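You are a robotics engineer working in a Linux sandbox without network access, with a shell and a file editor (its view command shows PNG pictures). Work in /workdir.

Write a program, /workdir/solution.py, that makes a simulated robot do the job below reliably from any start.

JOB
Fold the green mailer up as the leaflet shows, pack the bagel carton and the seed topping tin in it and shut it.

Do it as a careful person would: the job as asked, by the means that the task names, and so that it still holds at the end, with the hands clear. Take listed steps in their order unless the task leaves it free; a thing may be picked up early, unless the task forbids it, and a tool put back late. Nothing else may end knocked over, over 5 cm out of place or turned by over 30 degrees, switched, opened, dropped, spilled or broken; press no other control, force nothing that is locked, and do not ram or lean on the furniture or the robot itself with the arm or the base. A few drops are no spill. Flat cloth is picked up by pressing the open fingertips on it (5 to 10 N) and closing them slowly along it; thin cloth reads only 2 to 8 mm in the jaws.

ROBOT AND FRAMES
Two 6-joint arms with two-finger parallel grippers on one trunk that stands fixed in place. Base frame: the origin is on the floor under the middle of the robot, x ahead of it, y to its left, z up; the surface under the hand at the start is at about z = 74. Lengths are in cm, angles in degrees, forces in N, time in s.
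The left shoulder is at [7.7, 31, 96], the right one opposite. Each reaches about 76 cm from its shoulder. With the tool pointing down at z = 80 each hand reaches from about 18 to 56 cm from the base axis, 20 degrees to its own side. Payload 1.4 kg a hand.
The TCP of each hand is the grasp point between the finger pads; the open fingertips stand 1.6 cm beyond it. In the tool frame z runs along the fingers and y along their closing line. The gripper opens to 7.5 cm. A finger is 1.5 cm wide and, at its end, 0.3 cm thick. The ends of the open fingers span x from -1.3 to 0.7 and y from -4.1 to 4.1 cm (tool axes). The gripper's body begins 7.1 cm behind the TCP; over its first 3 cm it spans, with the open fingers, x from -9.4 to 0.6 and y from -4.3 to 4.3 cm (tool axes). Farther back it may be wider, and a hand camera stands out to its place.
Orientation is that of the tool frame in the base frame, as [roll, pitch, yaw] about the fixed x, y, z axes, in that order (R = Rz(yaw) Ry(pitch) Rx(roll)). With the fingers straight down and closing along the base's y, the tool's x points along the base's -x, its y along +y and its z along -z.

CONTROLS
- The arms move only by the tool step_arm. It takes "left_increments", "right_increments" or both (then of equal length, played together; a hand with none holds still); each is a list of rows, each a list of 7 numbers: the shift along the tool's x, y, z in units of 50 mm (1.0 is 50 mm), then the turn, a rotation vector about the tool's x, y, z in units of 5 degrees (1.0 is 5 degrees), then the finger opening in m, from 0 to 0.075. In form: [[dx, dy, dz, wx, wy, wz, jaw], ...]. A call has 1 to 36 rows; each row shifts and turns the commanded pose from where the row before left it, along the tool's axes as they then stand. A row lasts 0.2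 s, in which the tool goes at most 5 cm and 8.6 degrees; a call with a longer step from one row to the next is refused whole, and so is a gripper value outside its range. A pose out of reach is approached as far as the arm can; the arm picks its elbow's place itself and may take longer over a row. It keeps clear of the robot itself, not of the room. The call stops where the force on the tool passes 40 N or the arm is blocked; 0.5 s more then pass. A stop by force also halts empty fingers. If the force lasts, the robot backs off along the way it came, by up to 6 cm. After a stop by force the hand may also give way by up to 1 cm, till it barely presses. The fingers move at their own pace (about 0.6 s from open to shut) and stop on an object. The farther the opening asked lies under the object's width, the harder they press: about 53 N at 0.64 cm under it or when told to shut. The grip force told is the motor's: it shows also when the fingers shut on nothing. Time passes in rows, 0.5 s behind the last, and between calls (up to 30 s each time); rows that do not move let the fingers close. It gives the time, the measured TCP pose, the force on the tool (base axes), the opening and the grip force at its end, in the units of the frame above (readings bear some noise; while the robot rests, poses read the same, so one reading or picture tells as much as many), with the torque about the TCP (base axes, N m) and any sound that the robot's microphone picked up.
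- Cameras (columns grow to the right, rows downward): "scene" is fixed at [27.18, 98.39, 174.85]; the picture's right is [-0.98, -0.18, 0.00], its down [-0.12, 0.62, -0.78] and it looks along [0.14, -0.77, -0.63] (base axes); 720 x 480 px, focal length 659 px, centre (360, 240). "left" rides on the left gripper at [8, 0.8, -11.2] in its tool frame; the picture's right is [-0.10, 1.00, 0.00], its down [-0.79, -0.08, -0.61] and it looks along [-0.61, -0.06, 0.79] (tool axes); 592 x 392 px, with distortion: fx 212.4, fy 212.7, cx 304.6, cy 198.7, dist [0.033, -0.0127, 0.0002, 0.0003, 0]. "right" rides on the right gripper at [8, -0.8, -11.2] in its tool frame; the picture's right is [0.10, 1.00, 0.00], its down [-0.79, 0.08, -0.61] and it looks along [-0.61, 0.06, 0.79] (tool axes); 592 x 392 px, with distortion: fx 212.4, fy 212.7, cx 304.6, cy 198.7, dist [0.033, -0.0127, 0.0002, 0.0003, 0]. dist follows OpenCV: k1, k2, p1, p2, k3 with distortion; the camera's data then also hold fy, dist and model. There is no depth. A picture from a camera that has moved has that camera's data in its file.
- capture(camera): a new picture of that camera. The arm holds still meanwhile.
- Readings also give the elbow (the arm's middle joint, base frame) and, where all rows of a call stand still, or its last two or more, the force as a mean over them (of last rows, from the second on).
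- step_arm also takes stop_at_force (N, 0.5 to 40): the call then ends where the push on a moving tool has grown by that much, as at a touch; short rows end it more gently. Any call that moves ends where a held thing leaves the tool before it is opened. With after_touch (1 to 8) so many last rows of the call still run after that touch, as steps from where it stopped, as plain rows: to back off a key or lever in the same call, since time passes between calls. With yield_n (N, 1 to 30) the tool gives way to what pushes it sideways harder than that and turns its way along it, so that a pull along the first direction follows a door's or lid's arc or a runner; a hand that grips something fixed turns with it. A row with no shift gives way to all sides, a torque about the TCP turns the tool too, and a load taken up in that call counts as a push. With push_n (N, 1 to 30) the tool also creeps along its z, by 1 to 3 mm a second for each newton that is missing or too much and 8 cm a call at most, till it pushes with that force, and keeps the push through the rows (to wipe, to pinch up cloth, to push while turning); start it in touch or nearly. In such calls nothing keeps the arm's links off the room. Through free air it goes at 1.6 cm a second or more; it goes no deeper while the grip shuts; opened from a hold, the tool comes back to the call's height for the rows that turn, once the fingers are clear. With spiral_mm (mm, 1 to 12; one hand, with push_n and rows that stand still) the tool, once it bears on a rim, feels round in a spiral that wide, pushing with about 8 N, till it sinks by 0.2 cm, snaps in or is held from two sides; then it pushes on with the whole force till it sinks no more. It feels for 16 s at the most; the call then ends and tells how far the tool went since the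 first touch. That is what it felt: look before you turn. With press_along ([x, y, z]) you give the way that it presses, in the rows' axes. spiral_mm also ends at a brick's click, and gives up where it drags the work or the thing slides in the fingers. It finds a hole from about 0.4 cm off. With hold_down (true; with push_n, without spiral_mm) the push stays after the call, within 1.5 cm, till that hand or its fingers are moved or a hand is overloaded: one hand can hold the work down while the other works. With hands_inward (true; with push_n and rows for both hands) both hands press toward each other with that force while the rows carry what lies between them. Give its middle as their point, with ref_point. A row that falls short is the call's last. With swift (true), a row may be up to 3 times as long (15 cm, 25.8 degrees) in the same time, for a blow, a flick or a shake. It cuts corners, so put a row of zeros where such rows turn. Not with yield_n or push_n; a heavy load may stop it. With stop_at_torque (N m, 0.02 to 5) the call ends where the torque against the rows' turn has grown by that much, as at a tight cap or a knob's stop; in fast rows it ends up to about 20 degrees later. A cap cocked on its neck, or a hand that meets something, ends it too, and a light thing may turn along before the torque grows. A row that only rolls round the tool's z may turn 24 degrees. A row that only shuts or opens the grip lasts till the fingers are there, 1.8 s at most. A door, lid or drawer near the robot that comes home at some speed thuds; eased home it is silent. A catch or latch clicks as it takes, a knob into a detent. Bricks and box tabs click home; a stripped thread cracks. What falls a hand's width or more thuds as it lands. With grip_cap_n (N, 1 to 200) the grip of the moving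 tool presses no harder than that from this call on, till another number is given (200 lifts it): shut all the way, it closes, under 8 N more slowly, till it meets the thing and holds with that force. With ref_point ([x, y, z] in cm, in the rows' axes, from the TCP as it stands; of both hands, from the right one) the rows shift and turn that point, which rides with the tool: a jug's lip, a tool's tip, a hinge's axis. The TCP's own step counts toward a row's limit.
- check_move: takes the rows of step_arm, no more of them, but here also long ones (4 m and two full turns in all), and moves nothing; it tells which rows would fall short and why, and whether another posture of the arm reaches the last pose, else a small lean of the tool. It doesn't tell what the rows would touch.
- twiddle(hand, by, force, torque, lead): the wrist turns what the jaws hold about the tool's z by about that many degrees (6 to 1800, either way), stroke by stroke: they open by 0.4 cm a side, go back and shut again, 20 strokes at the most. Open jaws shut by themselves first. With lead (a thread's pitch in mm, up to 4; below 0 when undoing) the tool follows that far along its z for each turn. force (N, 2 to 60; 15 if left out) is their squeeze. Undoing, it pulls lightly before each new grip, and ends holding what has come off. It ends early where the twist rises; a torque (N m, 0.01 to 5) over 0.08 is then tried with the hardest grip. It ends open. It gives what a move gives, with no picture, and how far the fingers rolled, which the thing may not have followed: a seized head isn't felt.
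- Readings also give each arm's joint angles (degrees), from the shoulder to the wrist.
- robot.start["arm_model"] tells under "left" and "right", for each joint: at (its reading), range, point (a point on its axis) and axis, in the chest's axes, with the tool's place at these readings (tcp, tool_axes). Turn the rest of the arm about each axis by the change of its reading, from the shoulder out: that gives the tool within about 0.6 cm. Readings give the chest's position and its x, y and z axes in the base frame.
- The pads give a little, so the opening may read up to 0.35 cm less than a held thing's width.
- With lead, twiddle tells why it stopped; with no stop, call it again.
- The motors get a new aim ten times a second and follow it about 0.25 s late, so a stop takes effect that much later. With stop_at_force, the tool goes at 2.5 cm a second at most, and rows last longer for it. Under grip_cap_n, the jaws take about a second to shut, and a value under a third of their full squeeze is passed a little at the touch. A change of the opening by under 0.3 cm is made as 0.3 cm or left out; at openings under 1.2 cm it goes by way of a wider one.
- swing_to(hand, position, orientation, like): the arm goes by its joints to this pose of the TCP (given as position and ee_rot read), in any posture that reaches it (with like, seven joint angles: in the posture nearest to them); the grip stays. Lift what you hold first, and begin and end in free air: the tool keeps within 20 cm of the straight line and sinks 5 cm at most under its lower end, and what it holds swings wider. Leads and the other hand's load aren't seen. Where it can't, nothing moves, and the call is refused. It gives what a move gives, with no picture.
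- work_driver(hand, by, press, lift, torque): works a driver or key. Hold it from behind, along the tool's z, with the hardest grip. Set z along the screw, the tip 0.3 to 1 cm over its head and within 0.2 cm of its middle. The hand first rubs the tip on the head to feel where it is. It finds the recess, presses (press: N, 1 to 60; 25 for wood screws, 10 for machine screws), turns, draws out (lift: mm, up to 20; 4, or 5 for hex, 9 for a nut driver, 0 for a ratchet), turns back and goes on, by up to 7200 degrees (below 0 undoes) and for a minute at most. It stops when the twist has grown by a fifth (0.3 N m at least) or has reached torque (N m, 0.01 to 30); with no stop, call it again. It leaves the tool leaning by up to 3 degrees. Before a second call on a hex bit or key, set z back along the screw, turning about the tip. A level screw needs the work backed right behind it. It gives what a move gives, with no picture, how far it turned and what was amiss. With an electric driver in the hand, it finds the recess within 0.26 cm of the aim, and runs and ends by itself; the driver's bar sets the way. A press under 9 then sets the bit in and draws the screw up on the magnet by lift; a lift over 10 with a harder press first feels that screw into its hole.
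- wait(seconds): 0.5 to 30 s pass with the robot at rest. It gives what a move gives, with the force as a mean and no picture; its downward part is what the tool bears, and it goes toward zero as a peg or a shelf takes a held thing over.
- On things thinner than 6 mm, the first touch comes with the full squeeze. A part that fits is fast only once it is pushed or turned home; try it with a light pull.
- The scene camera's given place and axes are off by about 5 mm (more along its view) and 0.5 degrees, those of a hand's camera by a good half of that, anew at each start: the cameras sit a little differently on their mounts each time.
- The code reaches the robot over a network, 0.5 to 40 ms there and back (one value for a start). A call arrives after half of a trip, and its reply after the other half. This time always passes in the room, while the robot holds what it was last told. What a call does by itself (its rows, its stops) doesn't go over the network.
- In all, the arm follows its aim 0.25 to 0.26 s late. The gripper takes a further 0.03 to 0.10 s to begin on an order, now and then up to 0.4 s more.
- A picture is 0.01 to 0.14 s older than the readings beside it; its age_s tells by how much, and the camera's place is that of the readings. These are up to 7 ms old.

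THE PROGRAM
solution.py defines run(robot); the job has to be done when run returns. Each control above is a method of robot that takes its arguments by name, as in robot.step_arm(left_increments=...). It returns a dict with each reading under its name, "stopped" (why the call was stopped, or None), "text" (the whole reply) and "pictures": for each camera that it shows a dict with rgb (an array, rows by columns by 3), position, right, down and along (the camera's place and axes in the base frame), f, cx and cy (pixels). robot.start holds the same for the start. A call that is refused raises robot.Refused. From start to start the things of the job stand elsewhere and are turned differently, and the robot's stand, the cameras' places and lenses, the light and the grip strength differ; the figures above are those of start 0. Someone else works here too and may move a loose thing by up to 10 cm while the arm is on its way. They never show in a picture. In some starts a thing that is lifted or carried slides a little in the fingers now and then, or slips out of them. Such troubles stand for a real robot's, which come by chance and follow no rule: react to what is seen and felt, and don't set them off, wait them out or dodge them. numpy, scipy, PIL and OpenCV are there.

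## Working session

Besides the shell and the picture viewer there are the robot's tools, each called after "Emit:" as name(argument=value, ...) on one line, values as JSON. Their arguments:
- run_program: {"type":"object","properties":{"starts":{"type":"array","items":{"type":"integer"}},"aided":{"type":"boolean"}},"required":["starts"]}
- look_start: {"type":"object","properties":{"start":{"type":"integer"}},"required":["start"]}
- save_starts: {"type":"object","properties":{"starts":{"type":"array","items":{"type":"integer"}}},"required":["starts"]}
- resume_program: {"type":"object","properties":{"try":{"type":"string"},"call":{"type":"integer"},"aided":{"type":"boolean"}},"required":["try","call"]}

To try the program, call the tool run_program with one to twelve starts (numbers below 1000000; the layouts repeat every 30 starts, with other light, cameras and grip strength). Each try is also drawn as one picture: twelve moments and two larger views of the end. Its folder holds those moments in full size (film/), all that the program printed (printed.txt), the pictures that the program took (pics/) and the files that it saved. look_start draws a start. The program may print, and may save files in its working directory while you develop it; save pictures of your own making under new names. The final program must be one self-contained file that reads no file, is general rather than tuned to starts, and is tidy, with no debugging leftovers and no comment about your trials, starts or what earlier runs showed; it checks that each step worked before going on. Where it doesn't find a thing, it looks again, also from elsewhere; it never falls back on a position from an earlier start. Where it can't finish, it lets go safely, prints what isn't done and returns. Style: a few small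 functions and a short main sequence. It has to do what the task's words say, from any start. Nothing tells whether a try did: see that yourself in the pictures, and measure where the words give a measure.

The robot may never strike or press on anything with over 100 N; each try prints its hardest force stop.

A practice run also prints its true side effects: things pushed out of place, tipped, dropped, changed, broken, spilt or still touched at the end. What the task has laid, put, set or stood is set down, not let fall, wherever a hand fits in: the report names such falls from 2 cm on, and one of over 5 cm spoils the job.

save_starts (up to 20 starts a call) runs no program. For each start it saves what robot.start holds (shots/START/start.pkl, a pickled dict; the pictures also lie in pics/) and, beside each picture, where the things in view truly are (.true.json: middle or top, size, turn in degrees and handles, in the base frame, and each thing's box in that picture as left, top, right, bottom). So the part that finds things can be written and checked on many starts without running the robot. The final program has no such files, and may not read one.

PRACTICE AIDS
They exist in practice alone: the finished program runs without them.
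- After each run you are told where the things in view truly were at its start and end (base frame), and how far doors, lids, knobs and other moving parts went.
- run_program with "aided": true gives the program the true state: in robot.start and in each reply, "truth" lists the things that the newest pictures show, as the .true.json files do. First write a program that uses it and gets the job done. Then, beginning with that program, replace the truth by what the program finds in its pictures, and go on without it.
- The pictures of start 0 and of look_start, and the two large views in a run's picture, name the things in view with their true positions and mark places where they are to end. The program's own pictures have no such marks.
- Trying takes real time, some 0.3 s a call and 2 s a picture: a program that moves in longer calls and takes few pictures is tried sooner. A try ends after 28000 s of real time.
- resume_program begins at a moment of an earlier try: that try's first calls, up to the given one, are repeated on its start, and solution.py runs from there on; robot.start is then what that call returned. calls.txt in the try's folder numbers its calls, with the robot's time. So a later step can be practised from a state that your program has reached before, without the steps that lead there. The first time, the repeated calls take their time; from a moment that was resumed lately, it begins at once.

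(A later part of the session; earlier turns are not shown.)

View /workdir/tmp/o.png

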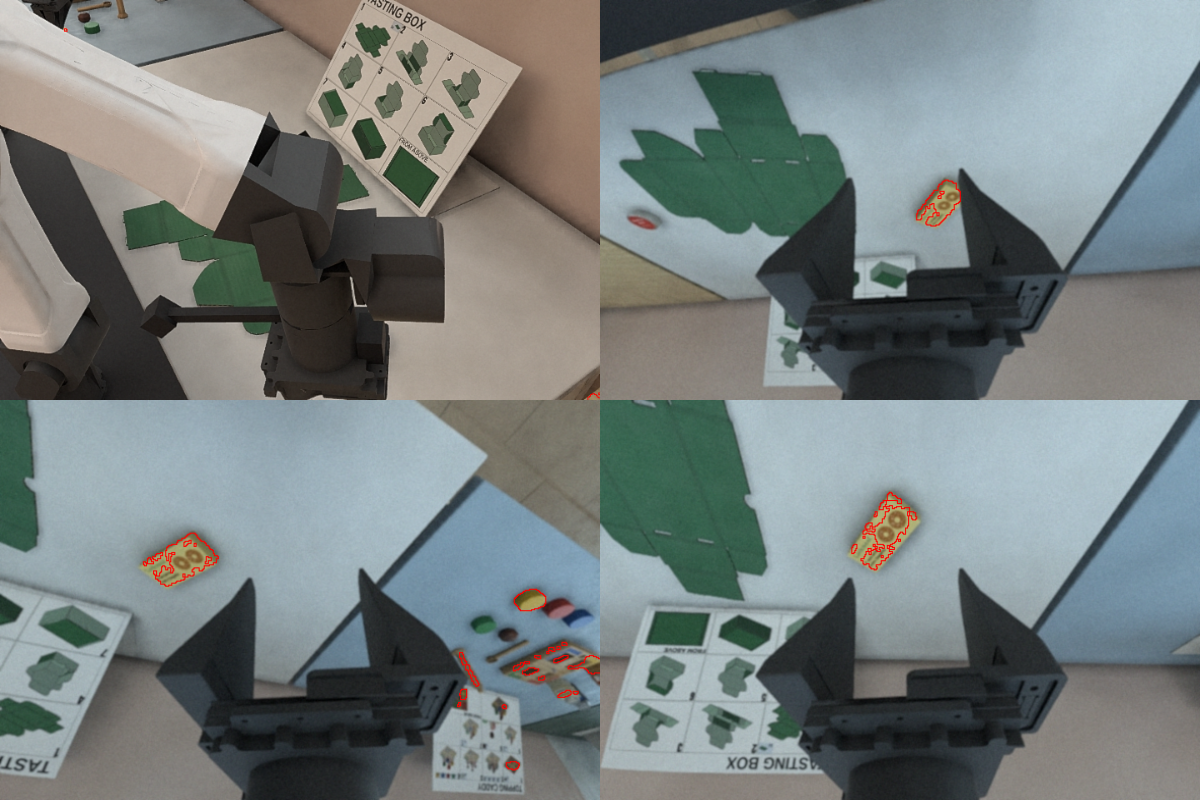

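```bash
cd /workdir && wc -l src/*.py && cat src/a_head.py src/b_arm.py
```

```text
   51 src/a_head.py
  229 src/b_arm.py
  280 src/c_flat.py
  127 src/d_bench.py
   82 src/dev.py
  146 src/e_items.py
  137 src/f_place.py
  368 src/g_fold.py
   61 src/h_main.py
    1 src/x1.py
   17 src/xr.py
 1499 total
"""Folds a roll-end mailer from its flat blank, packs a carton and a tin in it and shuts it.

Lengths are in cm, angles in degrees.  Points on the mailer are (u, v, w): u to the right along
the front wall, v from the front wall to the back wall, w up, from the middle of its floor.
"""
import re
from contextlib import suppress

import cv2
import numpy as np
from scipy.ndimage import map_coordinates
from scipy.spatial.transform import Rotation

TABLE = 74.0
X, Y, Z = np.eye(3)
RAD = np.pi / 180


class Trouble(Exception):
    """The job cannot go on."""


def unit(a):
    a = np.asarray(a, float)
    return a / (np.linalg.norm(a, axis=-1, keepdims=True) + 1e-12)


def turn(axis, degrees):
    x, y, z = unit(axis)
    k = np.array([[0, -z, y], [z, 0, -x], [-y, x, 0]])
    return np.eye(3) + np.sin(degrees * RAD) * k + (1 - np.cos(degrees * RAD)) * k @ k


def rotation(vector):
    return turn(vector, np.linalg.norm(vector))


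def rotvec(matrix):
    return cv2.Rodrigues(matrix)[0].ravel() / RAD


def frame(z, x):
    """Tool axes with the fingers along z and the camera side as near to x as can be."""
    z = unit(z)
    x = unit(x - z * (z @ x))
    return np.c_[x, np.cross(z, x), z]


def wrap(degrees):
    return (degrees + 180) % 360 - 180


# ---------------------------------------------------------------- arms

JOINTS = [0, 1, 3, 4, 5, 6]
FRICTION = np.array([0.4, 0.72, 0.55, 0.62, 0.55, 0.5])    # lag of each moving joint, degrees
BACKLASH = np.array([0.16, 0.04, 0, 0.04, 0.07, 0.09])    # the unread part of that lag
STIFFNESS = np.array([80, 80, 80, 10, 10, 10]) * RAD      # N m per degree
SAG = np.array([0, 0.05, 0.07, 0.36, 0.35, 0])            # unread give, degrees per N m
MASSES = np.array([1.2, 1.0, 0.45, 0.4, 0.7])
HOME = np.array([0, 28, 119, 31, 90, 0.0])                # posture in which the read position is right
USUAL_OFFSET = np.array([0, -0.6, -0.1, 0, 0, 0])
TIP = np.array([0.1, 0.0, 1.6])                           # end of the shut fingers, tool axes


class Arm:
    """Kinematics of one arm, with the errors of its readings as far as they are known."""

    def __init__(self, side, start):
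        model, chest = start["arm_model"][side], np.array(start["chest position"])
        self.side, self.sign = side, 1 if side == "right" else -1
        self.at = np.array(model["at"])[JOINTS]
        self.low, self.high = np.array(model["range"])[JOINTS].T + [[2.0], [-2.0]]
        self.points = np.array(model["point"])[JOINTS] + chest
        self.axes = unit(np.array(model["axis"])[JOINTS])
        self.tcp = np.array(model["tcp"]) + chest
        self.tool = Rotation.from_matrix(np.array(model["tool_axes"]).T).as_matrix()
        self.lead, self.adrift = np.zeros(6), False
        self.correct(np.zeros(6))
        self.read(start)
        self.aim, self.command = self.q.copy(), self.reading
        self.jaw = min(start[side + "_grip_width"], 7.5)

    def chain(self, q):
        """Tool place and axes, and each joint's point and axis."""
        r, t, points, axes = np.eye(3), np.zeros(3), [], []
        for point, axis, angle in zip(self.points, self.axes, q - self.at):
            points.append(r @ point + t)
            axes.append(r @ axis)
            r = r @ turn(axis, angle)
            t = points[-1] - r @ point
        return r @ self.tcp + t, r @ self.tool, np.array(points), np.array(axes)

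    def error(self, q):
        """True joint angles less the read ones."""
        p, r, points, axes = self.chain(q)
        centres = np.vstack([(points[1:4] + points[2:5]) / 2, points[5], p + r @ [-4, 0, -8]])
        moment = np.cumsum((centres * MASSES[:, None])[::-1], 0)[::-1]
        lever = moment - np.cumsum(MASSES[::-1])[::-1, None] * points[1:]
        torque = -0.0981 * (lever[:, 1] * axes[1:, 0] - lever[:, 0] * axes[1:, 1])
        return self.offset + SAG * np.r_[0, torque]

    def correct(self, offset):
        self.offset = USUAL_OFFSET + offset
        self.shift = self.chain(HOME)[0] - self.chain(HOME + self.error(HOME))[0]

    def jacobian(self, q, point):
        """Shift of a point on the tool and turn of the tool for a degree of each joint."""
        _, _, points, axes = self.chain(q)
        return np.vstack([np.cross(axes, point - points).T * RAD, axes.T])

    def solve(self, p, r, q, bounded=True):
        """Joint angles near q that put the model's tool at a pose, and by how far they miss."""
        best = q, np.inf
        for _ in range(25):
            now, axes_now, points, axes = self.chain(q)
            miss = np.r_[p - now, 0.25 * rotvec(r @ axes_now.T)]
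            size = np.linalg.norm(miss)
            if size < best[1]:
                best = q, size
            if size < 0.005:
                break
            j = np.vstack([np.cross(axes, now - points).T * RAD, 0.25 * axes.T])
            step = j.T @ np.linalg.solve(j @ j.T + (1e-4 + 0.002 * min(size, 2)) * np.eye(6), miss)
            q = q + step * min(1, 25 / np.abs(step).max())
            if bounded:
                q = np.clip(q, self.low, self.high)
        return best

    def joints_for(self, tip, r, near):
        """Readings at which the fingertips truly are at a pose."""
        q, miss = self.solve(tip - r @ TIP - self.shift, r, near + self.offset)
        return np.clip(q - self.error(q - self.offset), self.low, self.high), miss

    def reaches(self, tip, r):
        """Whether a pose is in reach with room to spare in every joint."""
        q, miss = self.joints_for(tip, r, np.r_[self.aim[0], 30, 90, 40, 90, 0])
        return miss < 0.1 and min((q - self.low).min(), (self.high - q).min()) > 4

    def pose(self, q=None):
        """True place of the fingertips and true tool axes."""
        q = self.q if q is None else q
        p, r, _, _ = self.chain(q + self.error(q))
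        return p + r @ TIP + self.shift, r

    def read(self, reply):
        r = Rotation.from_euler("xyz", reply[self.side + "_ee_rot"], degrees=True).as_matrix()
        self.reading = np.array(reply[self.side + "_position"]), r
        self.posture = reply[self.side + "_joint angles"]
        self.q = self.solve(*self.reading, np.array(self.posture)[JOINTS], bounded=False)[0] - BACKLASH * np.sign(self.lead)
        self.force = np.array(reply[self.side + "_force"])
        self.width = reply[self.side + "_grip_width"]

    def facing(self, tip, pitch, roll=0):
        """Tool axes leaning out from the shoulder by pitch, the camera on the shoulder's side."""
        out = unit((tip - self.points[0]) * [1, 1, 0])
        return frame(out * np.sin(pitch * RAD) - Z * np.cos(pitch * RAD), -out - Z * 1e-3) @ turn(Z, roll)


class Hands:
    """Moves both arms along fingertip paths, making up for their friction and their errors."""

    def __init__(self, robot):
        self.robot = robot
        self.left, self.right = Arm("left", robot.start), Arm("right", robot.start)
        self.arms = self.left, self.right
        self.clicks = 0

    def line(self, arm, waypoints, speed=4.0, spin=7.0):
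        """Joint rows through waypoints (tip, axes[, jaw[, force]]), in straight lines."""
        q, jaw0, rows = arm.aim, arm.jaw, []
        p0, r0 = arm.pose(q)
        for p, r, *rest in waypoints:
            jaw = jaw0 if not rest or rest[0] is None else rest[0]
            force = rest[1] if len(rest) > 1 else None
            swing = rotvec(r @ r0.T)
            n = max(1, int(np.ceil(max(np.linalg.norm(p - p0) / speed, np.linalg.norm(swing) / spin, abs(jaw - jaw0) / 2) - 0.01)))
            for k in np.arange(1, n + 1) / n:
                q, miss = arm.joints_for(p0 + k * (p - p0), rotation(k * swing) @ r0, q)
                if miss > 0.3 and k == 1: note(f"MISS {arm.side} {miss:.1f} at {p0 + k * (p - p0)} q {q}")  # dev
                if miss > 3:
                    raise Trouble("a place is out of reach")
                rows.append((q, jaw0 + k * (jaw - jaw0), force))
            p0, r0, jaw0 = p, r, jaw
        return rows

    def swing(self, arm, tip, r, jaw=None):
        """Joint rows straight through joint space to a pose."""
        goal, miss = arm.joints_for(tip, r, np.r_[arm.aim[0], 30, 90, 40, 90, 0])
        if miss > 0.3: note(f"MISS swing {arm.side} {miss:.1f} at {tip} q {goal}")  # dev
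        if miss > 3:
            raise Trouble("a place is out of reach")
        n = int(np.abs(goal - arm.aim).max() / 5) + 1
        return [(arm.aim + (goal - arm.aim) * k / n, arm.jaw if jaw is None else jaw, None) for k in range(1, n + 1)]

    def play(self, plans, **options):
        """Runs joint rows {arm: [(q, jaw, force)]}; the shorter plan waits at its end."""
        poses = {}
        for arm, rows in plans.items():
            poses[arm], at = [], arm.q.copy()
            for q, jaw, force in rows:
                moving = np.abs(q - at) > 0.08
                arm.lead = np.where(moving, np.sign(q - at) * FRICTION, arm.lead)
                at = np.where(moving, q, at)
                goal = q + arm.lead
                if force is not None:
                    goal = goal + np.asarray(force) @ arm.jacobian(q, arm.pose(q)[0])[:3] / RAD / 100 / STIFFNESS
                poses[arm].append((*arm.chain(np.clip(goal, arm.low - 1, arm.high + 1))[:2], jaw))
                arm.aim, arm.jaw = q, jaw
        self.send(poses, **options)

    def send(self, poses, **options):
        """Commands the read poses {arm: [(place, axes, jaw)]}, going on where something slips from the jaws."""
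        done, count = 0, max(map(len, poses.values()))
        while done < count:
            rows, ends = {arm: [] for arm in poses}, []
            for i in range(done, count):
                goals = {arm: path[min(i, len(path) - 1)] for arm, path in poses.items()}
                n = 1 + int(max(max(np.linalg.norm(p - arm.command[0]) / 4.8,
                                    np.linalg.norm(rotvec(arm.command[1].T @ r)) / 8.3) for arm, (p, r, _) in goals.items()))
                if len(ends) + n > 36:
                    break
                ends += [i] * (n - 1) + [i + 1]
                for arm, (p, r, jaw) in goals.items():
                    p0, r0 = arm.command
                    spin = rotvec(r0.T @ r) / n
                    for k in range(n):
                        shift = (r0 @ rotation(k * spin)).T @ (p - p0) / n
                        rows[arm].append([*map(float, shift / 5), *map(float, spin / 5), float(jaw) / 100])
                    arm.command = p, r
            try:
                reply = self.robot.step_arm(**{arm.side + "_increments": r for arm, r in rows.items()}, **options)
            except self.robot.Refused as refusal:
                raise Trouble(str(refusal))
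            for arm in self.arms:
                arm.read(reply)
            self.clicks += reply["text"].count("click")
            done = ends[-1]
            trace(self, reply, list(poses))  # dev
            if reply["stopped"] or "out of reach" in reply["text"]:
                slip = re.search(r"row (\d+) \((\w+) hand.*left the tool", reply["stopped"] or "")
                for arm in self.arms if reply["stopped"] else poses:
                    arm.command, arm.adrift = arm.reading, True
                if not slip or getattr(self, slip[2]).jaw < 0.5:
                    for arm in self.arms:
                        arm.aim = arm.q.copy()
                    raise Trouble("something slipped from the fingers" if slip else "an arm was stopped")
                done = ends[int(slip[1]) - 1]

    def anchor(self, arm):
        """A stop leaves the commanded pose known only roughly; this sets it anew.  For a hand in free air."""
        if arm.adrift:
            with suppress(self.robot.Refused):
                p, r = arm.command
                arm.read(self.robot.swing_to(hand=arm.side, position=p.tolist(), like=list(arm.posture),
                                             orientation=Rotation.from_matrix(r).as_euler("xyz", degrees=True).tolist()))
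                arm.adrift = False
                DEV['n'] += 1; note(DEV['n'], 'anchor', arm.side, arm.reading[0] - p, rotvec(r.T @ arm.reading[1])); snapshot()  # dev

    def go(self, arm, *waypoints, **pace):
        self.play({arm: self.line(arm, waypoints, **pace)})

    def grip(self, arm, jaw, cap=200):
        """Opens or shuts the fingers where they are and gives the opening that they came to."""
        arm.jaw, before = jaw, np.inf
        while abs(arm.width - before) > 0.1:
            before = arm.width
            self.send({arm: [(*arm.command, jaw)]}, grip_cap_n=cap)
            if abs(arm.width - jaw) < 0.3:
                break
        return arm.width

    def settle(self, *arms, within=0.15):
        """Repeats the last aim until the fingertips are there."""
        for _ in range(3):
            off = [a for a in arms if np.linalg.norm(a.pose()[0] - a.pose(a.aim)[0]) > within]
            if not off:
                break
            self.play({a: [(a.aim, a.jaw, None)] for a in off})
```

```bash
cd /workdir && cat src/c_flat.py src/dev.py src/d_bench.py
```

```text
# ---------------------------------------------------------------- the mailer's shape

CARD, WALL, LID = 0.3, 6.3, 10.97
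FRONT, BACK, SIDE, EAR, WING = -5.65, 5.66, 9.32, 9.0, 8.22     # where the creases lie


def whole(half):
    return half + [(-u, v) for u, v in half[::-1]]


def cut_panels():
    """{name: (parent, point on the crease, way it points, outline)} of the flat blank."""
    ear = [(EAR, 5.9), (13.9, 5.9), (14.25, 6.4), (14.25, 10.25), (11.8, 11.55), (EAR, 11.72)]
    panels = {
        "floor": (None, Y, Y, whole([(SIDE, FRONT), (SIDE, BACK)])),
        "front": ("floor", FRONT * Y, -Y, whole([(0.2, -10.9), (0.75, -11.2), (1.05, -11.95), (EAR, -11.95), (EAR, FRONT)])),
        "back": ("floor", BACK * Y, Y, whole([(EAR, BACK), (EAR, 11.96)])),
        "lid": ("back", 11.96 * Y, Y, whole([(WING, 11.96), (WING, 22.93)])),
        "tuck": ("lid", 22.93 * Y, Y, whole([(7.8, 22.93), (7.8, 26.6), (7.65, 27.37), (7.21, 28.01), (6.57, 28.45), (5.8, 28.6)]))}
    for side, out in (("left ", -X), ("right ", X)):
        for name, parent, outline in [
                ("front ear", "front", [(u, -v) for u, v in ear]), ("back ear", "back", ear),
                ("outer", "floor", [(SIDE, -5.75), (15.63, -5.75), (15.63, 5.75), (SIDE, 5.75)]),
                ("top", side + "outer", [(15.63, -5.4), (16.32, -5.37), (16.32, 5.37), (15.63, 5.4)]),
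                ("inner", side + "top", [(16.32, -5.37), (22.45, -5.1), (22.45, 5.1), (16.32, 5.37)]),
                ("wing", "lid", [(WING, 12.15), (9.5, 12.55), (10.7, 13.2), (11.8, 14.2), (12.8, 15.5), (13.65, 17), (13.65, 20.25), (WING, 22.25)])]:
            panels[side + name] = parent, outline[0][0] * out, out, [(u * out[0], v) for u, v in outline]
    return panels


def along_edges(outline, step=0.6):
    """Points round an outline, and the outward normals there (zero at its corners)."""
    corners = np.c_[outline, np.full(len(outline), CARD / 2)]
    sense, points, normals = np.sign(cv2.contourArea(np.float32(outline), True)), [], []
    for a, b in zip(corners, np.roll(corners, -1, 0)):
        n = int(np.linalg.norm(b - a) / step)
        points += [a] + [a + (b - a) * (k + 0.5) / n for k in range(n)]
        normals += [0 * Z] + [sense * np.cross(unit(b - a), Z)] * n
    return np.array(points), np.array(normals)


PANELS = cut_panels()
EDGES = {name: along_edges(panel[3]) for name, panel in PANELS.items()}
SLOT = {name: 2 + i for i, name in enumerate(PANELS)}   # a state is x, y, yaw and the creases' angles


def place_of(state):
    """Origin and axes of the mailer's frame."""
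    return np.array([state[0], state[1], TABLE]), turn(Z, state[2])


def flat(x, y, yaw):
    return np.r_[x, y, yaw, np.zeros(len(PANELS) - 1)]


class Shape:
    """The edges of all panels in the room, and how each number of the state moves them."""

    def __init__(self, state):
        origin, axes = place_of(state)
        frames = {"floor": (origin, axes, [(2, origin, Z)])}
        for name, (parent, crease, out, _) in list(PANELS.items())[1:]:
            (p, r, joints), crease, axis = frames[parent], crease + CARD / 2 * Z, np.cross(out, Z)
            folded = r @ turn(axis, state[SLOT[name]])
            frames[name] = p + (r - folded) @ crease, folded, joints + [(SLOT[name], p + r @ crease, r @ axis)]
        self.frames = frames
        self.rims = [p + EDGES[name][0] @ r.T for name, (p, r, _) in frames.items()]
        self.points = np.vstack(self.rims)

    def details(self):
        """For each edge point: its outward normal, its face's normal and its shift by each number."""
        normals, faces, slopes = [], [], []
        for points, (name, (_, r, joints)) in zip(self.rims, self.frames.items()):
            normals.append(EDGES[name][1] @ r.T)
            faces.append(np.tile(r[:, 2], (len(points), 1)))
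            slopes.append(np.tile(np.eye(3, 2 + len(PANELS)) * [[1], [1], [0]], (len(points), 1, 1)))
            for slot, pivot, axis in joints:
                slopes[-1][..., slot] = np.cross(axis, points - pivot) * RAD
        return np.vstack(normals), np.vstack(faces), np.vstack(slopes)

    def draw(self, pixels, size):
        """The silhouette, given the pixels of all edge points."""
        mask, at = np.zeros(size, np.uint8), 0
        for rim in self.rims:
            cv2.fillPoly(mask, [(pixels[at:at + len(rim)].clip(-2000, 2000) * 8).astype(np.int32)], 1, shift=3)
            at += len(rim)
        return mask


# ---------------------------------------------------------------- seeing

class View:
    """A picture with its camera; the camera's pose follows the calibration."""

    def __init__(self, name, picture, arm):
        self.name, self.picture, self.arm = name, picture, arm
        self.given = np.array(picture["position"]), np.array([picture[k] for k in ("right", "down", "along")]).T
        self.place, self.axes = self.given
        self.play = np.repeat([0.06, 0.13] if arm else [0.03, 0.02], 3)
        self.rgb = cv2.GaussianBlur(picture["rgb"].astype(np.float32), (0, 0), 0.7)
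        self.red = self.rgb[..., 0].copy()
        self.green = (self.rgb @ np.float32([-0.6, 1, -0.4])) / (self.rgb.sum(-1) + 30)
        self.vote = np.float32(self.green > 0.055) - ((self.green < 0.03) & (self.red > 70))
        if arm:
            p, r = arm.reading
            self.q, self.given = arm.q.copy(), (r.T @ (self.place - p) - TIP, r.T @ self.axes)

    def correct(self, errors):
        """Places the camera by the shift and turn of its mount; gives how all the errors move it."""
        place, axes = self.given[0] + errors[-6:-3], rotation(errors[-3:]) @ self.given[1]
        if not self.arm:
            self.place, self.axes = place, axes
            return np.eye(6)
        arm = self.arm
        tip, r = arm.pose(self.q)
        self.place, self.axes = tip + r @ place, r @ axes
        joints = arm.jacobian(self.q + arm.offset, self.place - arm.shift)
        joints[:3] -= arm.jacobian(HOME, arm.chain(HOME)[0])[:3]
        return np.hstack([joints, np.kron(np.eye(2), r)])

    def project(self, points):
        d, c = (points - self.place) @ self.axes, self.picture
        xy = d[..., :2] / np.maximum(d[..., 2:], 0.1)
        if "dist" in c:
            r2 = np.minimum((xy ** 2).sum(-1, keepdims=True), 3.2)
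            xy = xy * (1 + c["dist"][0] * r2 + c["dist"][1] * r2 ** 2)
        return xy * [c["f"], c.get("fy", c["f"])] + [c["cx"] - 0.5, c["cy"] - 0.5]

    def scale(self, point):
        """Pixels to a centimetre."""
        return self.picture["f"] / np.linalg.norm(point - self.place)

    def hide(self, arm):
        """Disregards an arm's links, whose white would pass for the table."""
        (shoulder, elbow, wrist), mask = arm.chain(arm.q)[2][1:4], np.zeros(self.red.shape, np.uint8)
        for link in np.array([(shoulder, elbow), (elbow + 5 * unit(elbow - shoulder), wrist)]):
            cv2.polylines(mask, [np.int32(self.project(link))], False, 1, int(9.5 * self.scale(link.mean(0))))
        self.red[mask > 0] = self.vote[(mask > 0) & (self.vote < 0)] = 0

    def plan(self, image, height, step):
        """An image as seen from above at a height over the table: x runs along the rows, from CORNER."""
        grid = np.stack([*np.meshgrid(*np.arange(0, 160, step) + CORNER[:, None]), np.full((int(160 / step),) * 2, TABLE + height)], -1)
        return cv2.remap(image, np.float32(self.project(grid)), None, cv2.INTER_LINEAR)

    def overlap(self, shape):
        """Green less light area, in square cm, that a shape would cover."""
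        return (self.vote * shape.draw(self.project(shape.points), self.vote.shape)).sum() / self.scale(shape.points[0]) ** 2

    def find_edges(self, pixels, normals, reach):
        """How far along each normal green card gives way to something lighter, NaN where nowhere."""
        s = np.arange(-reach - 4, reach + 4.01, 0.5)
        line = pixels[:, None] + s[:, None] * normals[:, None]
        green, red = sample(self.green, line), sample(self.red, line)
        rise = red[:, 10:-6] - red[:, 6:-10]
        fits = (green[:, :-16] > 0.055) & (green[:, 16:] < 0.04) & (red[:, 16:] > 1.5 * red[:, :-16])
        score = np.nan_to_num(np.where(fits, rise / (red[:, 16:] + 1), 0)) * (1 - 0.3 * np.abs(s[8:-8]) / reach)
        i, best = np.arange(len(pixels)), score.argmax(1)
        j = best.clip(1, score.shape[1] - 2)
        a, b, c = rise[i, j - 1], rise[i, j], rise[i, j + 1]
        found = s[8:-8][j] + 0.5 * np.clip(0.5 * (a - c) / np.minimum(a - 2 * b + c, -1e-6), -1, 1)
        return np.where((score[i, best] > 0.12) & (j == best), found, np.nan)

    def misses(self, shape, reach):
        """By how many pixels the silhouette misses, and how the state and the camera's shift and turn move it."""
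        normals, faces, slopes = shape.details()
        pixels = self.project(shape.points)
        lens = np.stack([self.project(shape.points + 0.01 * e) - pixels for e in np.eye(3)], 1) / 0.01
        across = unit(np.einsum("ni,nij->nj", np.cross(faces, normals), lens)[:, ::-1] * [1, -1])
        pull = np.einsum("nij,nj->ni", lens, across)
        outward = np.sign((pull * normals).sum(1, keepdims=True))
        across, pull = across * outward, pull * outward
        cover = shape.draw(pixels, self.red.shape)
        pixels = pixels + across * CARD / 2 * np.abs((pull * faces).sum(1, keepdims=True))
        free = (sample(cover, pixels + 2.5 * across) == 0) & (sample(cover, pixels + 5 * across) == 0)
        miss = np.full(len(pixels), np.nan)
        miss[free] = self.find_edges(pixels[free], across[free], reach)
        seen = np.isfinite(miss)
        pull = pull[seen]
        return miss[seen], np.einsum("ni,nij->nj", pull, slopes[seen]), -np.c_[pull, np.cross(shape.points[seen] - self.place, pull) * RAD]


CORNER = np.array([-25.0, -80.0])


def sample(image, pixels):
    return map_coordinates(image, [pixels[..., 1], pixels[..., 0]], output=float, order=1, cval=np.nan)


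def spot(views, state, yaws):
    """Rough state of the mailer: its silhouette, at these yaws, matched to plans of the table."""
    plans, best = [view.plan(view.vote, 0, 1.0) for view in views], (-np.inf,)
    for yaw in yaws:
        shape, match = Shape(np.r_[state[:2], yaw, state[3:]]), 0
        for view, plan in zip(views, plans):
            rays = shape.points - view.place
            shadow = view.place + rays * (TABLE - view.place[2]) / rays[:, 2:]
            mask = np.float32(shape.draw(shadow[:, :2] - state[:2] + 36, (73, 73)))
            match = match + cv2.matchTemplate(plan, 2 * mask - cv2.dilate(mask, np.ones((5, 5))), cv2.TM_CCORR)
        row, column = np.unravel_index(match.argmax(), match.shape)
        best = max(best, (match.max(), *(CORNER + [column + 36, row + 36]), yaw))
    return np.r_[best[1:], state[3:]]


def fit(views, guess, spread, plays, reaches):
    """Moves the state and the cameras, within their spreads, until the silhouette lies on the card's edges.
    Gives the state, how many edge points fit, and the weight of the fit."""
    n = len(guess)
    prior = 1 / np.concatenate([spread, *plays]) ** 2
    total = np.zeros(len(prior))
    for reach in reaches:
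        shape, misses, slopes, widths = Shape(guess + total[:n]), [], [], []
        for i, view in enumerate(views):
            pixels = np.clip(reach * view.scale(shape.points.mean(0)), 3, 32)
            miss, by_state, by_camera = view.misses(shape, round(pixels))
            misses.append(miss)
            slopes.append(np.c_[by_state, np.kron(np.eye(len(views))[i], by_camera)])
            widths.append(np.full(len(miss), pixels / 5))
        miss, slope, width = map(np.concatenate, (misses, slopes, widths))
        step = np.zeros(len(prior))
        for _ in range(5):
            weight = 1 / (width ** 2 + (miss - slope @ step) ** 2) / 3
            normal = slope.T @ (slope * weight[:, None])
            step = np.linalg.solve(normal + np.diag(prior), slope.T @ (weight * miss) - prior * total)
        total += step
        for view, change in zip(views, step[n:].reshape(-1, 6)):
            view.place, view.axes = view.place + change[:3], rotation(change[3:]) @ view.axes
    return guess + total[:n], int((np.abs(miss - slope @ step) < 1).sum()), normal


class Eyes:
    """Takes pictures and keeps the errors of the arms and cameras, measured on the flat blank."""

    SLOTS = {"left": slice(0, 12), "right": slice(12, 24), "scene": slice(24, 30)}
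    SPREAD = np.array([0.5, 0.5, 0.5, 3, 2, 3, 0.3, 0.3, 0.3, 0.35, 0.35, 0.35] * 2 + [0.6] * 3 + [0.5] * 3)

    def __init__(self, hands):
        self.hands, self.errors, self.records = hands, np.zeros(30), []

    def take(self, name):
        reply = self.hands.robot.capture(camera=name)
        view = View(name, reply["pictures"][name], getattr(self.hands, name, None))
        view.correct(self.errors[self.SLOTS[name]])
        for arm in self.hands.arms * (name == "scene"):
            view.hide(arm)
        keep(view, reply)  # dev
        return view

    def calibrate(self, views, state):
        """Fits the errors and the flat blank's pose to these views and to all earlier ones."""
        origin, axes = place_of(state)
        group = []
        for view in views:
            _, count, weight = fit([view], state, np.full(len(state), 1e-4), [np.repeat([1.5, 3.0], 3)], (4, 2.5, 1.5, 1, 0.5, 0.3, 0.3))
            if count > 40:
                noise = np.linalg.inv(weight[-6:, -6:] + 1e-6 * np.eye(6)) + np.diag(view.play ** 2)
                group.append((view, axes.T @ (view.place - origin), axes.T @ view.axes, np.linalg.inv(noise)))
        self.records.append((state[:3].copy(), group))
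        for _ in range(4):
            size = 30 + 3 * len(self.records)
            normal = np.diag(np.r_[1 / self.SPREAD ** 2, np.full(size - 30, 1e-3)])
            right = np.r_[-self.errors / self.SPREAD ** 2, np.zeros(size - 30)]
            for i, (at, records) in enumerate(self.records):
                origin, axes = place_of(at)
                for view, place, tilt, weight in records:
                    slope = np.zeros((6, size))
                    slope[:, self.SLOTS[view.name]] = view.correct(self.errors[self.SLOTS[view.name]])
                    slope[:, 30 + 3 * i:33 + 3 * i] = -np.c_[np.eye(6)[:, :2], np.r_[np.cross(Z, axes @ place) * RAD, Z]]
                    miss = np.r_[origin + axes @ place - view.place, rotvec(axes @ tilt @ view.axes.T)]
                    weight = weight / (1 + miss @ weight @ miss / 40)
                    normal += slope.T @ weight @ slope
                    right += slope.T @ weight @ miss
            step = np.linalg.solve(normal, right)
            self.errors += step[:30]
            for i, (at, _) in enumerate(self.records):
                at += step[30 + 3 * i:33 + 3 * i]
            for arm in self.hands.arms:
                arm.correct(self.errors[self.SLOTS[arm.side]][:6])
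        note(f"calibrated on {len(group)}/{len(views)}", self.records[-1][0], self.errors)  # dev
        return flat(*self.records[-1][0])


import pickle, time, os, io, copy
np.set_printoptions(precision=2, suppress=True, linewidth=250)
LOG = open('log.txt', 'w')
DEV = dict(n=0, truth={}, origin=None, views=[], dyn=[], states={}, bench=None, slow=False, fresh=set(), last='')
def note(*a): print(*a, file=LOG, flush=True)
def digest(reply):
    if 'truth' not in reply: return ''
    o = []
    for t in reply['truth']:
        DEV['truth'][t['name']] = t
        if t['name'] == 'green mailer':
            o.insert(0, 'M(%.1f %.1f %.0f%s)' % (*t['centre'][:2], t['yaw'], ' tilt%d' % t['tilt'] if t['tilt'] else ''))
        elif abs(t.get('now', 0)) > 1.4: o.append(''.join(w[0] for w in t['name'].split()[2:]) + '=%.0f' % t['now'])
    o = o[:1] + sorted(o[1:]); s = ' '.join(x for x in o if x not in DEV['fresh']); DEV['fresh'] = set(o)
    return s
def local(p):
    b = DEV['bench']
    if b is None or b.state is None or DEV.get('world'): return p
    o, r = place_of(b.state); return (p - o) @ r
def fmt(a, d=1): return '(' + ' '.join('%.*f' % (d, x) for x in a) + ')'
def snapshot():
    b = DEV['bench']
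    if b is not None and hasattr(b.eyes, 'errors'):
        DEV['states'][DEV['n']] = copy.deepcopy(dict(arms=[a.__dict__ for a in b.hands.arms], errors=b.eyes.errors, items=[i.pose for i in DEV['items']],
                                                     bench={k: v for k, v in b.__dict__.items() if k not in ('hands', 'eyes')}))
def trace(hands, reply, arms):
    DEV['n'] += 1
    s = ''
    for a in arms:
        p = a.pose()[0]; e = local(p) - local(a.pose(a.aim)[0])
        s += f" {a.side[0].upper()}{fmt(local(p))} e{fmt(e)} F{fmt(local(a.force) - local(0 * X), 0)} j{a.width:.1f}/{reply[a.side + '_grip_force']:.0f}"
    extra = [l for l in reply['text'].split('\n') if not l.startswith(('time_s', 'left_', 'right_', 'chest', 'left joints', 'right joints', 'stops so far', 'stopped')) or any(k in l.lower() for k in ('click', 'sound', 'hear', 'thud', 'snap'))]
    note(DEV['n'], s, digest(reply), reply['stopped'] or '', extra or '')
    snapshot()
def keep(view, reply):
    DEV['n'] += 1
    s = digest(reply)
    if s: note(DEV['n'], ' ', view.name, s)
    pic = dict(view.picture); pic['rgb'] = None
    DEV['views'].append(dict(n=DEV['n'], name=view.name, picture=pic, place=view.place, axes=view.axes, truth=dict(DEV['truth']),
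                             png=cv2.imencode('.png', view.picture['rgb'])[1] if DEV.get('png') else None))
    snapshot()
TNAME = {'front': 'front wall', 'back': 'back wall', 'lid': 'lid', 'tuck': 'tuck flap'}
for s_ in ('left', 'right'):
    TNAME.update({f'{s_} front ear': f'{s_} front ear', f'{s_} back ear': f'{s_} back ear', f'{s_} outer': f'{s_} outer wall', f'{s_} top': f'{s_} wall top', f'{s_} inner': f'{s_} inner wall', f'{s_} wing': f'{s_} lid wing'})
def true_state():
    T = DEV['truth']; m = T['green mailer']; s = flat(*m['centre'][:2], m['yaw'])
    for k, n in TNAME.items(): s[SLOT[k]] = T.get('green mailer ' + n, {}).get('now', 0)
    return s
def short(k): return ''.join(w[0] for w in k.split()) if ' ' in k else k
def compare(b, count='', at=()):
    snapshot()
    if 'green mailer' not in DEV['truth']:
        return note('  SEE', fmt(b.state[:3]), count, ' '.join('%s=%.0f' % (short(k), b.angle(k)) for k in TNAME if k in at or abs(b.angle(k)) > 3))
    t = true_state(); e = b.state - t; e[2] = wrap(e[2])
    note('  SEE', fmt(b.state[:3]), 'err', fmt(e[:3], 2), count, ' '.join('%s=%.0f/%.0f' % (short(k), b.angle(k), t[SLOT[k]]) for k in TNAME if k in at or abs(e[SLOT[k]]) > 4),
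         '!!' if np.linalg.norm(e[:2]) > 0.35 or abs(e[2]) > 1.5 else '')
def compare_item(item):
    t = DEV['truth'].get(item.name); snapshot()
    note('  ITEM', item.name[:5], None if item.pose is None else fmt(item.pose), t and fmt([*t['centre'], t['yaw']]))
def restore(robot, run, n):
    data = pickle.load(open(f'/workdir/runs/{run}/dev.pkl', 'rb')); views = [v for v in data['views'] if v['n'] <= n]; data = data['states'][n]
    if views: DEV['truth'] = views[-1]['truth']
    hands = Hands.__new__(Hands); hands.robot = robot; hands.clicks = 0; arms = []
    for d in data['arms']:
        a = Arm.__new__(Arm); a.adrift = True; a.posture = robot.start[d['side'] + '_joint angles']; a.__dict__.update(d); arms.append(a)
    hands.left, hands.right = hands.arms = tuple(arms)
    eyes = Eyes(hands); eyes.errors = data['errors']; DEV['n'] = n; note(digest(robot.start))
    b = DEV['bench'] = Bench(hands, eyes); b.__dict__.update(data['bench'])
    for item, pose in zip(DEV['items'], data['items']): item.pose = pose
    snapshot()
    return b
def finish():
    pickle.dump(dict(views=DEV['views'], states=DEV['states'], looks=DEV.get('looks')), open('dev.pkl', 'wb'))
def slow(b, on=True):
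    def go(arm, *points, **style):
        for p in points:
            Bench.go(b, arm, p, **style); style.update(*p[3:])
    if on: DEV['go'] = go
    else: DEV.pop('go', None)

# ---------------------------------------------------------------- moves in the mailer's frame

def polar(radius, degrees):
    return radius * np.cos(degrees * RAD), radius * np.sin(degrees * RAD)


def raised(v, degrees):
    """The turn of the front or back wall about its crease."""
    return np.array([0, v, CARD / 2]), turn(X, np.sign(v) * degrees)


class Bench:
    """The mailer as last seen, and fingertip moves in its frame, with u toward the moving arm's own side."""

    def __init__(self, hands, eyes):
        self.hands, self.eyes, self.state, self.home = hands, eyes, None, None

    def angle(self, crease):
        return self.state[SLOT[crease]]

    def expect(self, angles):
        for crease, angle in angles.items():
            self.state[SLOT[crease]] = angle

    def stretch(self):
        """The pitch to add at the back of a mailer that lies far off."""
        return 1.8 * max(self.state[0] - 40, 0)

    def look(self, *arms, at=(), held=False):
        """Measures the mailer's place, unless it is held, and the creases in at, with the scene camera and these hands."""
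        views = [self.eyes.take(name) for name in ["scene"] + [arm.side for arm in arms]]
        slots = [SLOT[crease] for crease in at]
        spread = np.r_[np.multiply([2, 2, 5], 0.01 if held else 1), np.full(len(PANELS) - 1, 3.0)]
        spread[slots] = 10
        DEV.setdefault('looks', []).append((DEV['n'], len(views), self.state.copy(), at))  # dev

        def score(state):
            return sum(view.overlap(Shape(state)) for view in views)

        def scan(state):
            for slot in slots:
                tries = [np.where(np.arange(len(state)) == slot, angle, state) for angle in range(-30, 121, 6)]
                state = max(tries, key=lambda s: score(s) - 0.02 * abs(s - self.state)[slot])
            return state
        guesses = [self.state] + [scan(self.state), spot(views[:1], self.state, self.state[2] + np.arange(-32, 33, 4))] * (not held)
        fits = [scan(fit(views, guess, spread, [view.play / 100 for view in views], (2.5, 1.5, 0.8))[0]) for guess in guesses]
        best = max(fits, key=lambda state: score(state) + 30 * (state is fits[0]))
        found, count, _ = fit(views, best, spread, [view.play for view in views], (0.8, 0.4, 0.25))
        if count < 60:
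            raise Trouble("the mailer is not to be seen")
        self.state[[0, 1, 2] + slots] = found[[0, 1, 2] + slots]
        self.expect({wall: min(self.angle(wall), 89) for wall in ("front", "back")})
        compare(self, count, at)  # dev

    def measure(self, *creases):
        """The least of these creases' angles, as both hands see them from where they are."""
        self.look(*self.hands.arms, at=creases)
        return min(map(self.angle, creases))

    def way(self, arm, at, lean=0, pitch=0, roll=0, over=0, jaw=0, finger=0, force=0 * Z, fold=None):
        """A waypoint.  The fingers point to the middle by lean and to the back by pitch, and over turns
        them to the back after that; roll turns the camera from the front to the arm's side; finger 1
        or -1 puts that one fingertip there; fold (a point and a turn) carries all this along with a panel."""
        origin, axes = place_of(self.state)
        axes = axes * [arm.sign, 1, 1]
        r = turn(X, over) @ turn(Y, lean) @ turn(X, pitch) @ turn(Z, roll) @ frame(-Z, -Y)
        tip = np.array(at, float) - finger * jaw / 2 * r[:, 1]
        if fold:
            tip, r = fold[0] + fold[1] @ (tip - fold[0]), fold[1] @ r
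        return origin + axes @ tip, axes @ r * [1, arm.sign, 1], jaw, axes @ force

    def rows(self, arm, points, speed=4.0, **style):
        """Joint rows through points, each (u, v, w) or (u, v, w, {changes of style from here on})."""
        ways = []
        for point in points:
            style.update(*point[3:])
            ways.append(self.way(arm, point[:3], **style))
        return self.hands.line(arm, ways, speed)

    def go(self, arm, *points, **style):
        if len(points) > 1 and 'go' in DEV: return DEV['go'](arm, *points, **style)  # dev
        self.hands.play({arm: self.rows(arm, points, **style)})

    def push(self, arm, *points, speed=4.0, **style):
        """Goes from point to point against the card, with the more force the more it holds the fingers back."""
        more = 0 * Z
        for point in points:
            style.update(*point[3:])
            tip, r, jaw, force = self.way(arm, point[:3], **style)
            for _ in range(3):
                self.hands.go(arm, (tip, r, jaw, force + more), speed=speed)
                lag = tip - arm.pose()[0]
                more = more + 1.5 * lag
                more = more / max(1, np.linalg.norm(more) / 12)
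                note('   more', fmt(local(more) - local(0 * X)))  # dev
                if np.linalg.norm(lag) < 0.6:
                    break

    def press(self, arm, u, v, force=20, jaw=7, **style):
        """Holds the card down with both fingertips."""
        self.go(arm, (u, v, 3), (u, v, 1.2), (u, v, 0.5), (u, v, 0.1), (u, v, 0.1),
                *[(u, v, CARD, dict(force=-k * force * Z)) for k in (0.15, 0.35, 0.55, 0.8, 1)], jaw=jaw, **style)

    def rise(self, arm, by=6):
        p, r = arm.pose()
        self.hands.go(arm, (p, r), (p + Z, r), (p + by * Z, r))

    def aside(self, arm, by=5):
        """Lifts the hand clear and takes it out to its own side, from where it sees the mailer."""
        self.rise(arm, by)
        self.go(arm, (19, -1, 14), lean=22, pitch=15, roll=60, jaw=7, fold=(Z, turn(Z, -arm.sign * (self.state[2] + 90))))
        self.hands.anchor(arm)

    def let_go(self, arm, jaw=4):
        self.hands.go(arm, arm.pose())
        self.hands.grip(arm, jaw)


def until(done, tries, what):
    """Counts tries for as long as a step isn't done."""
    for i in range(tries + 1):
        if done():
            return
        if i == tries:
            raise Trouble(what)
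        yield i
```

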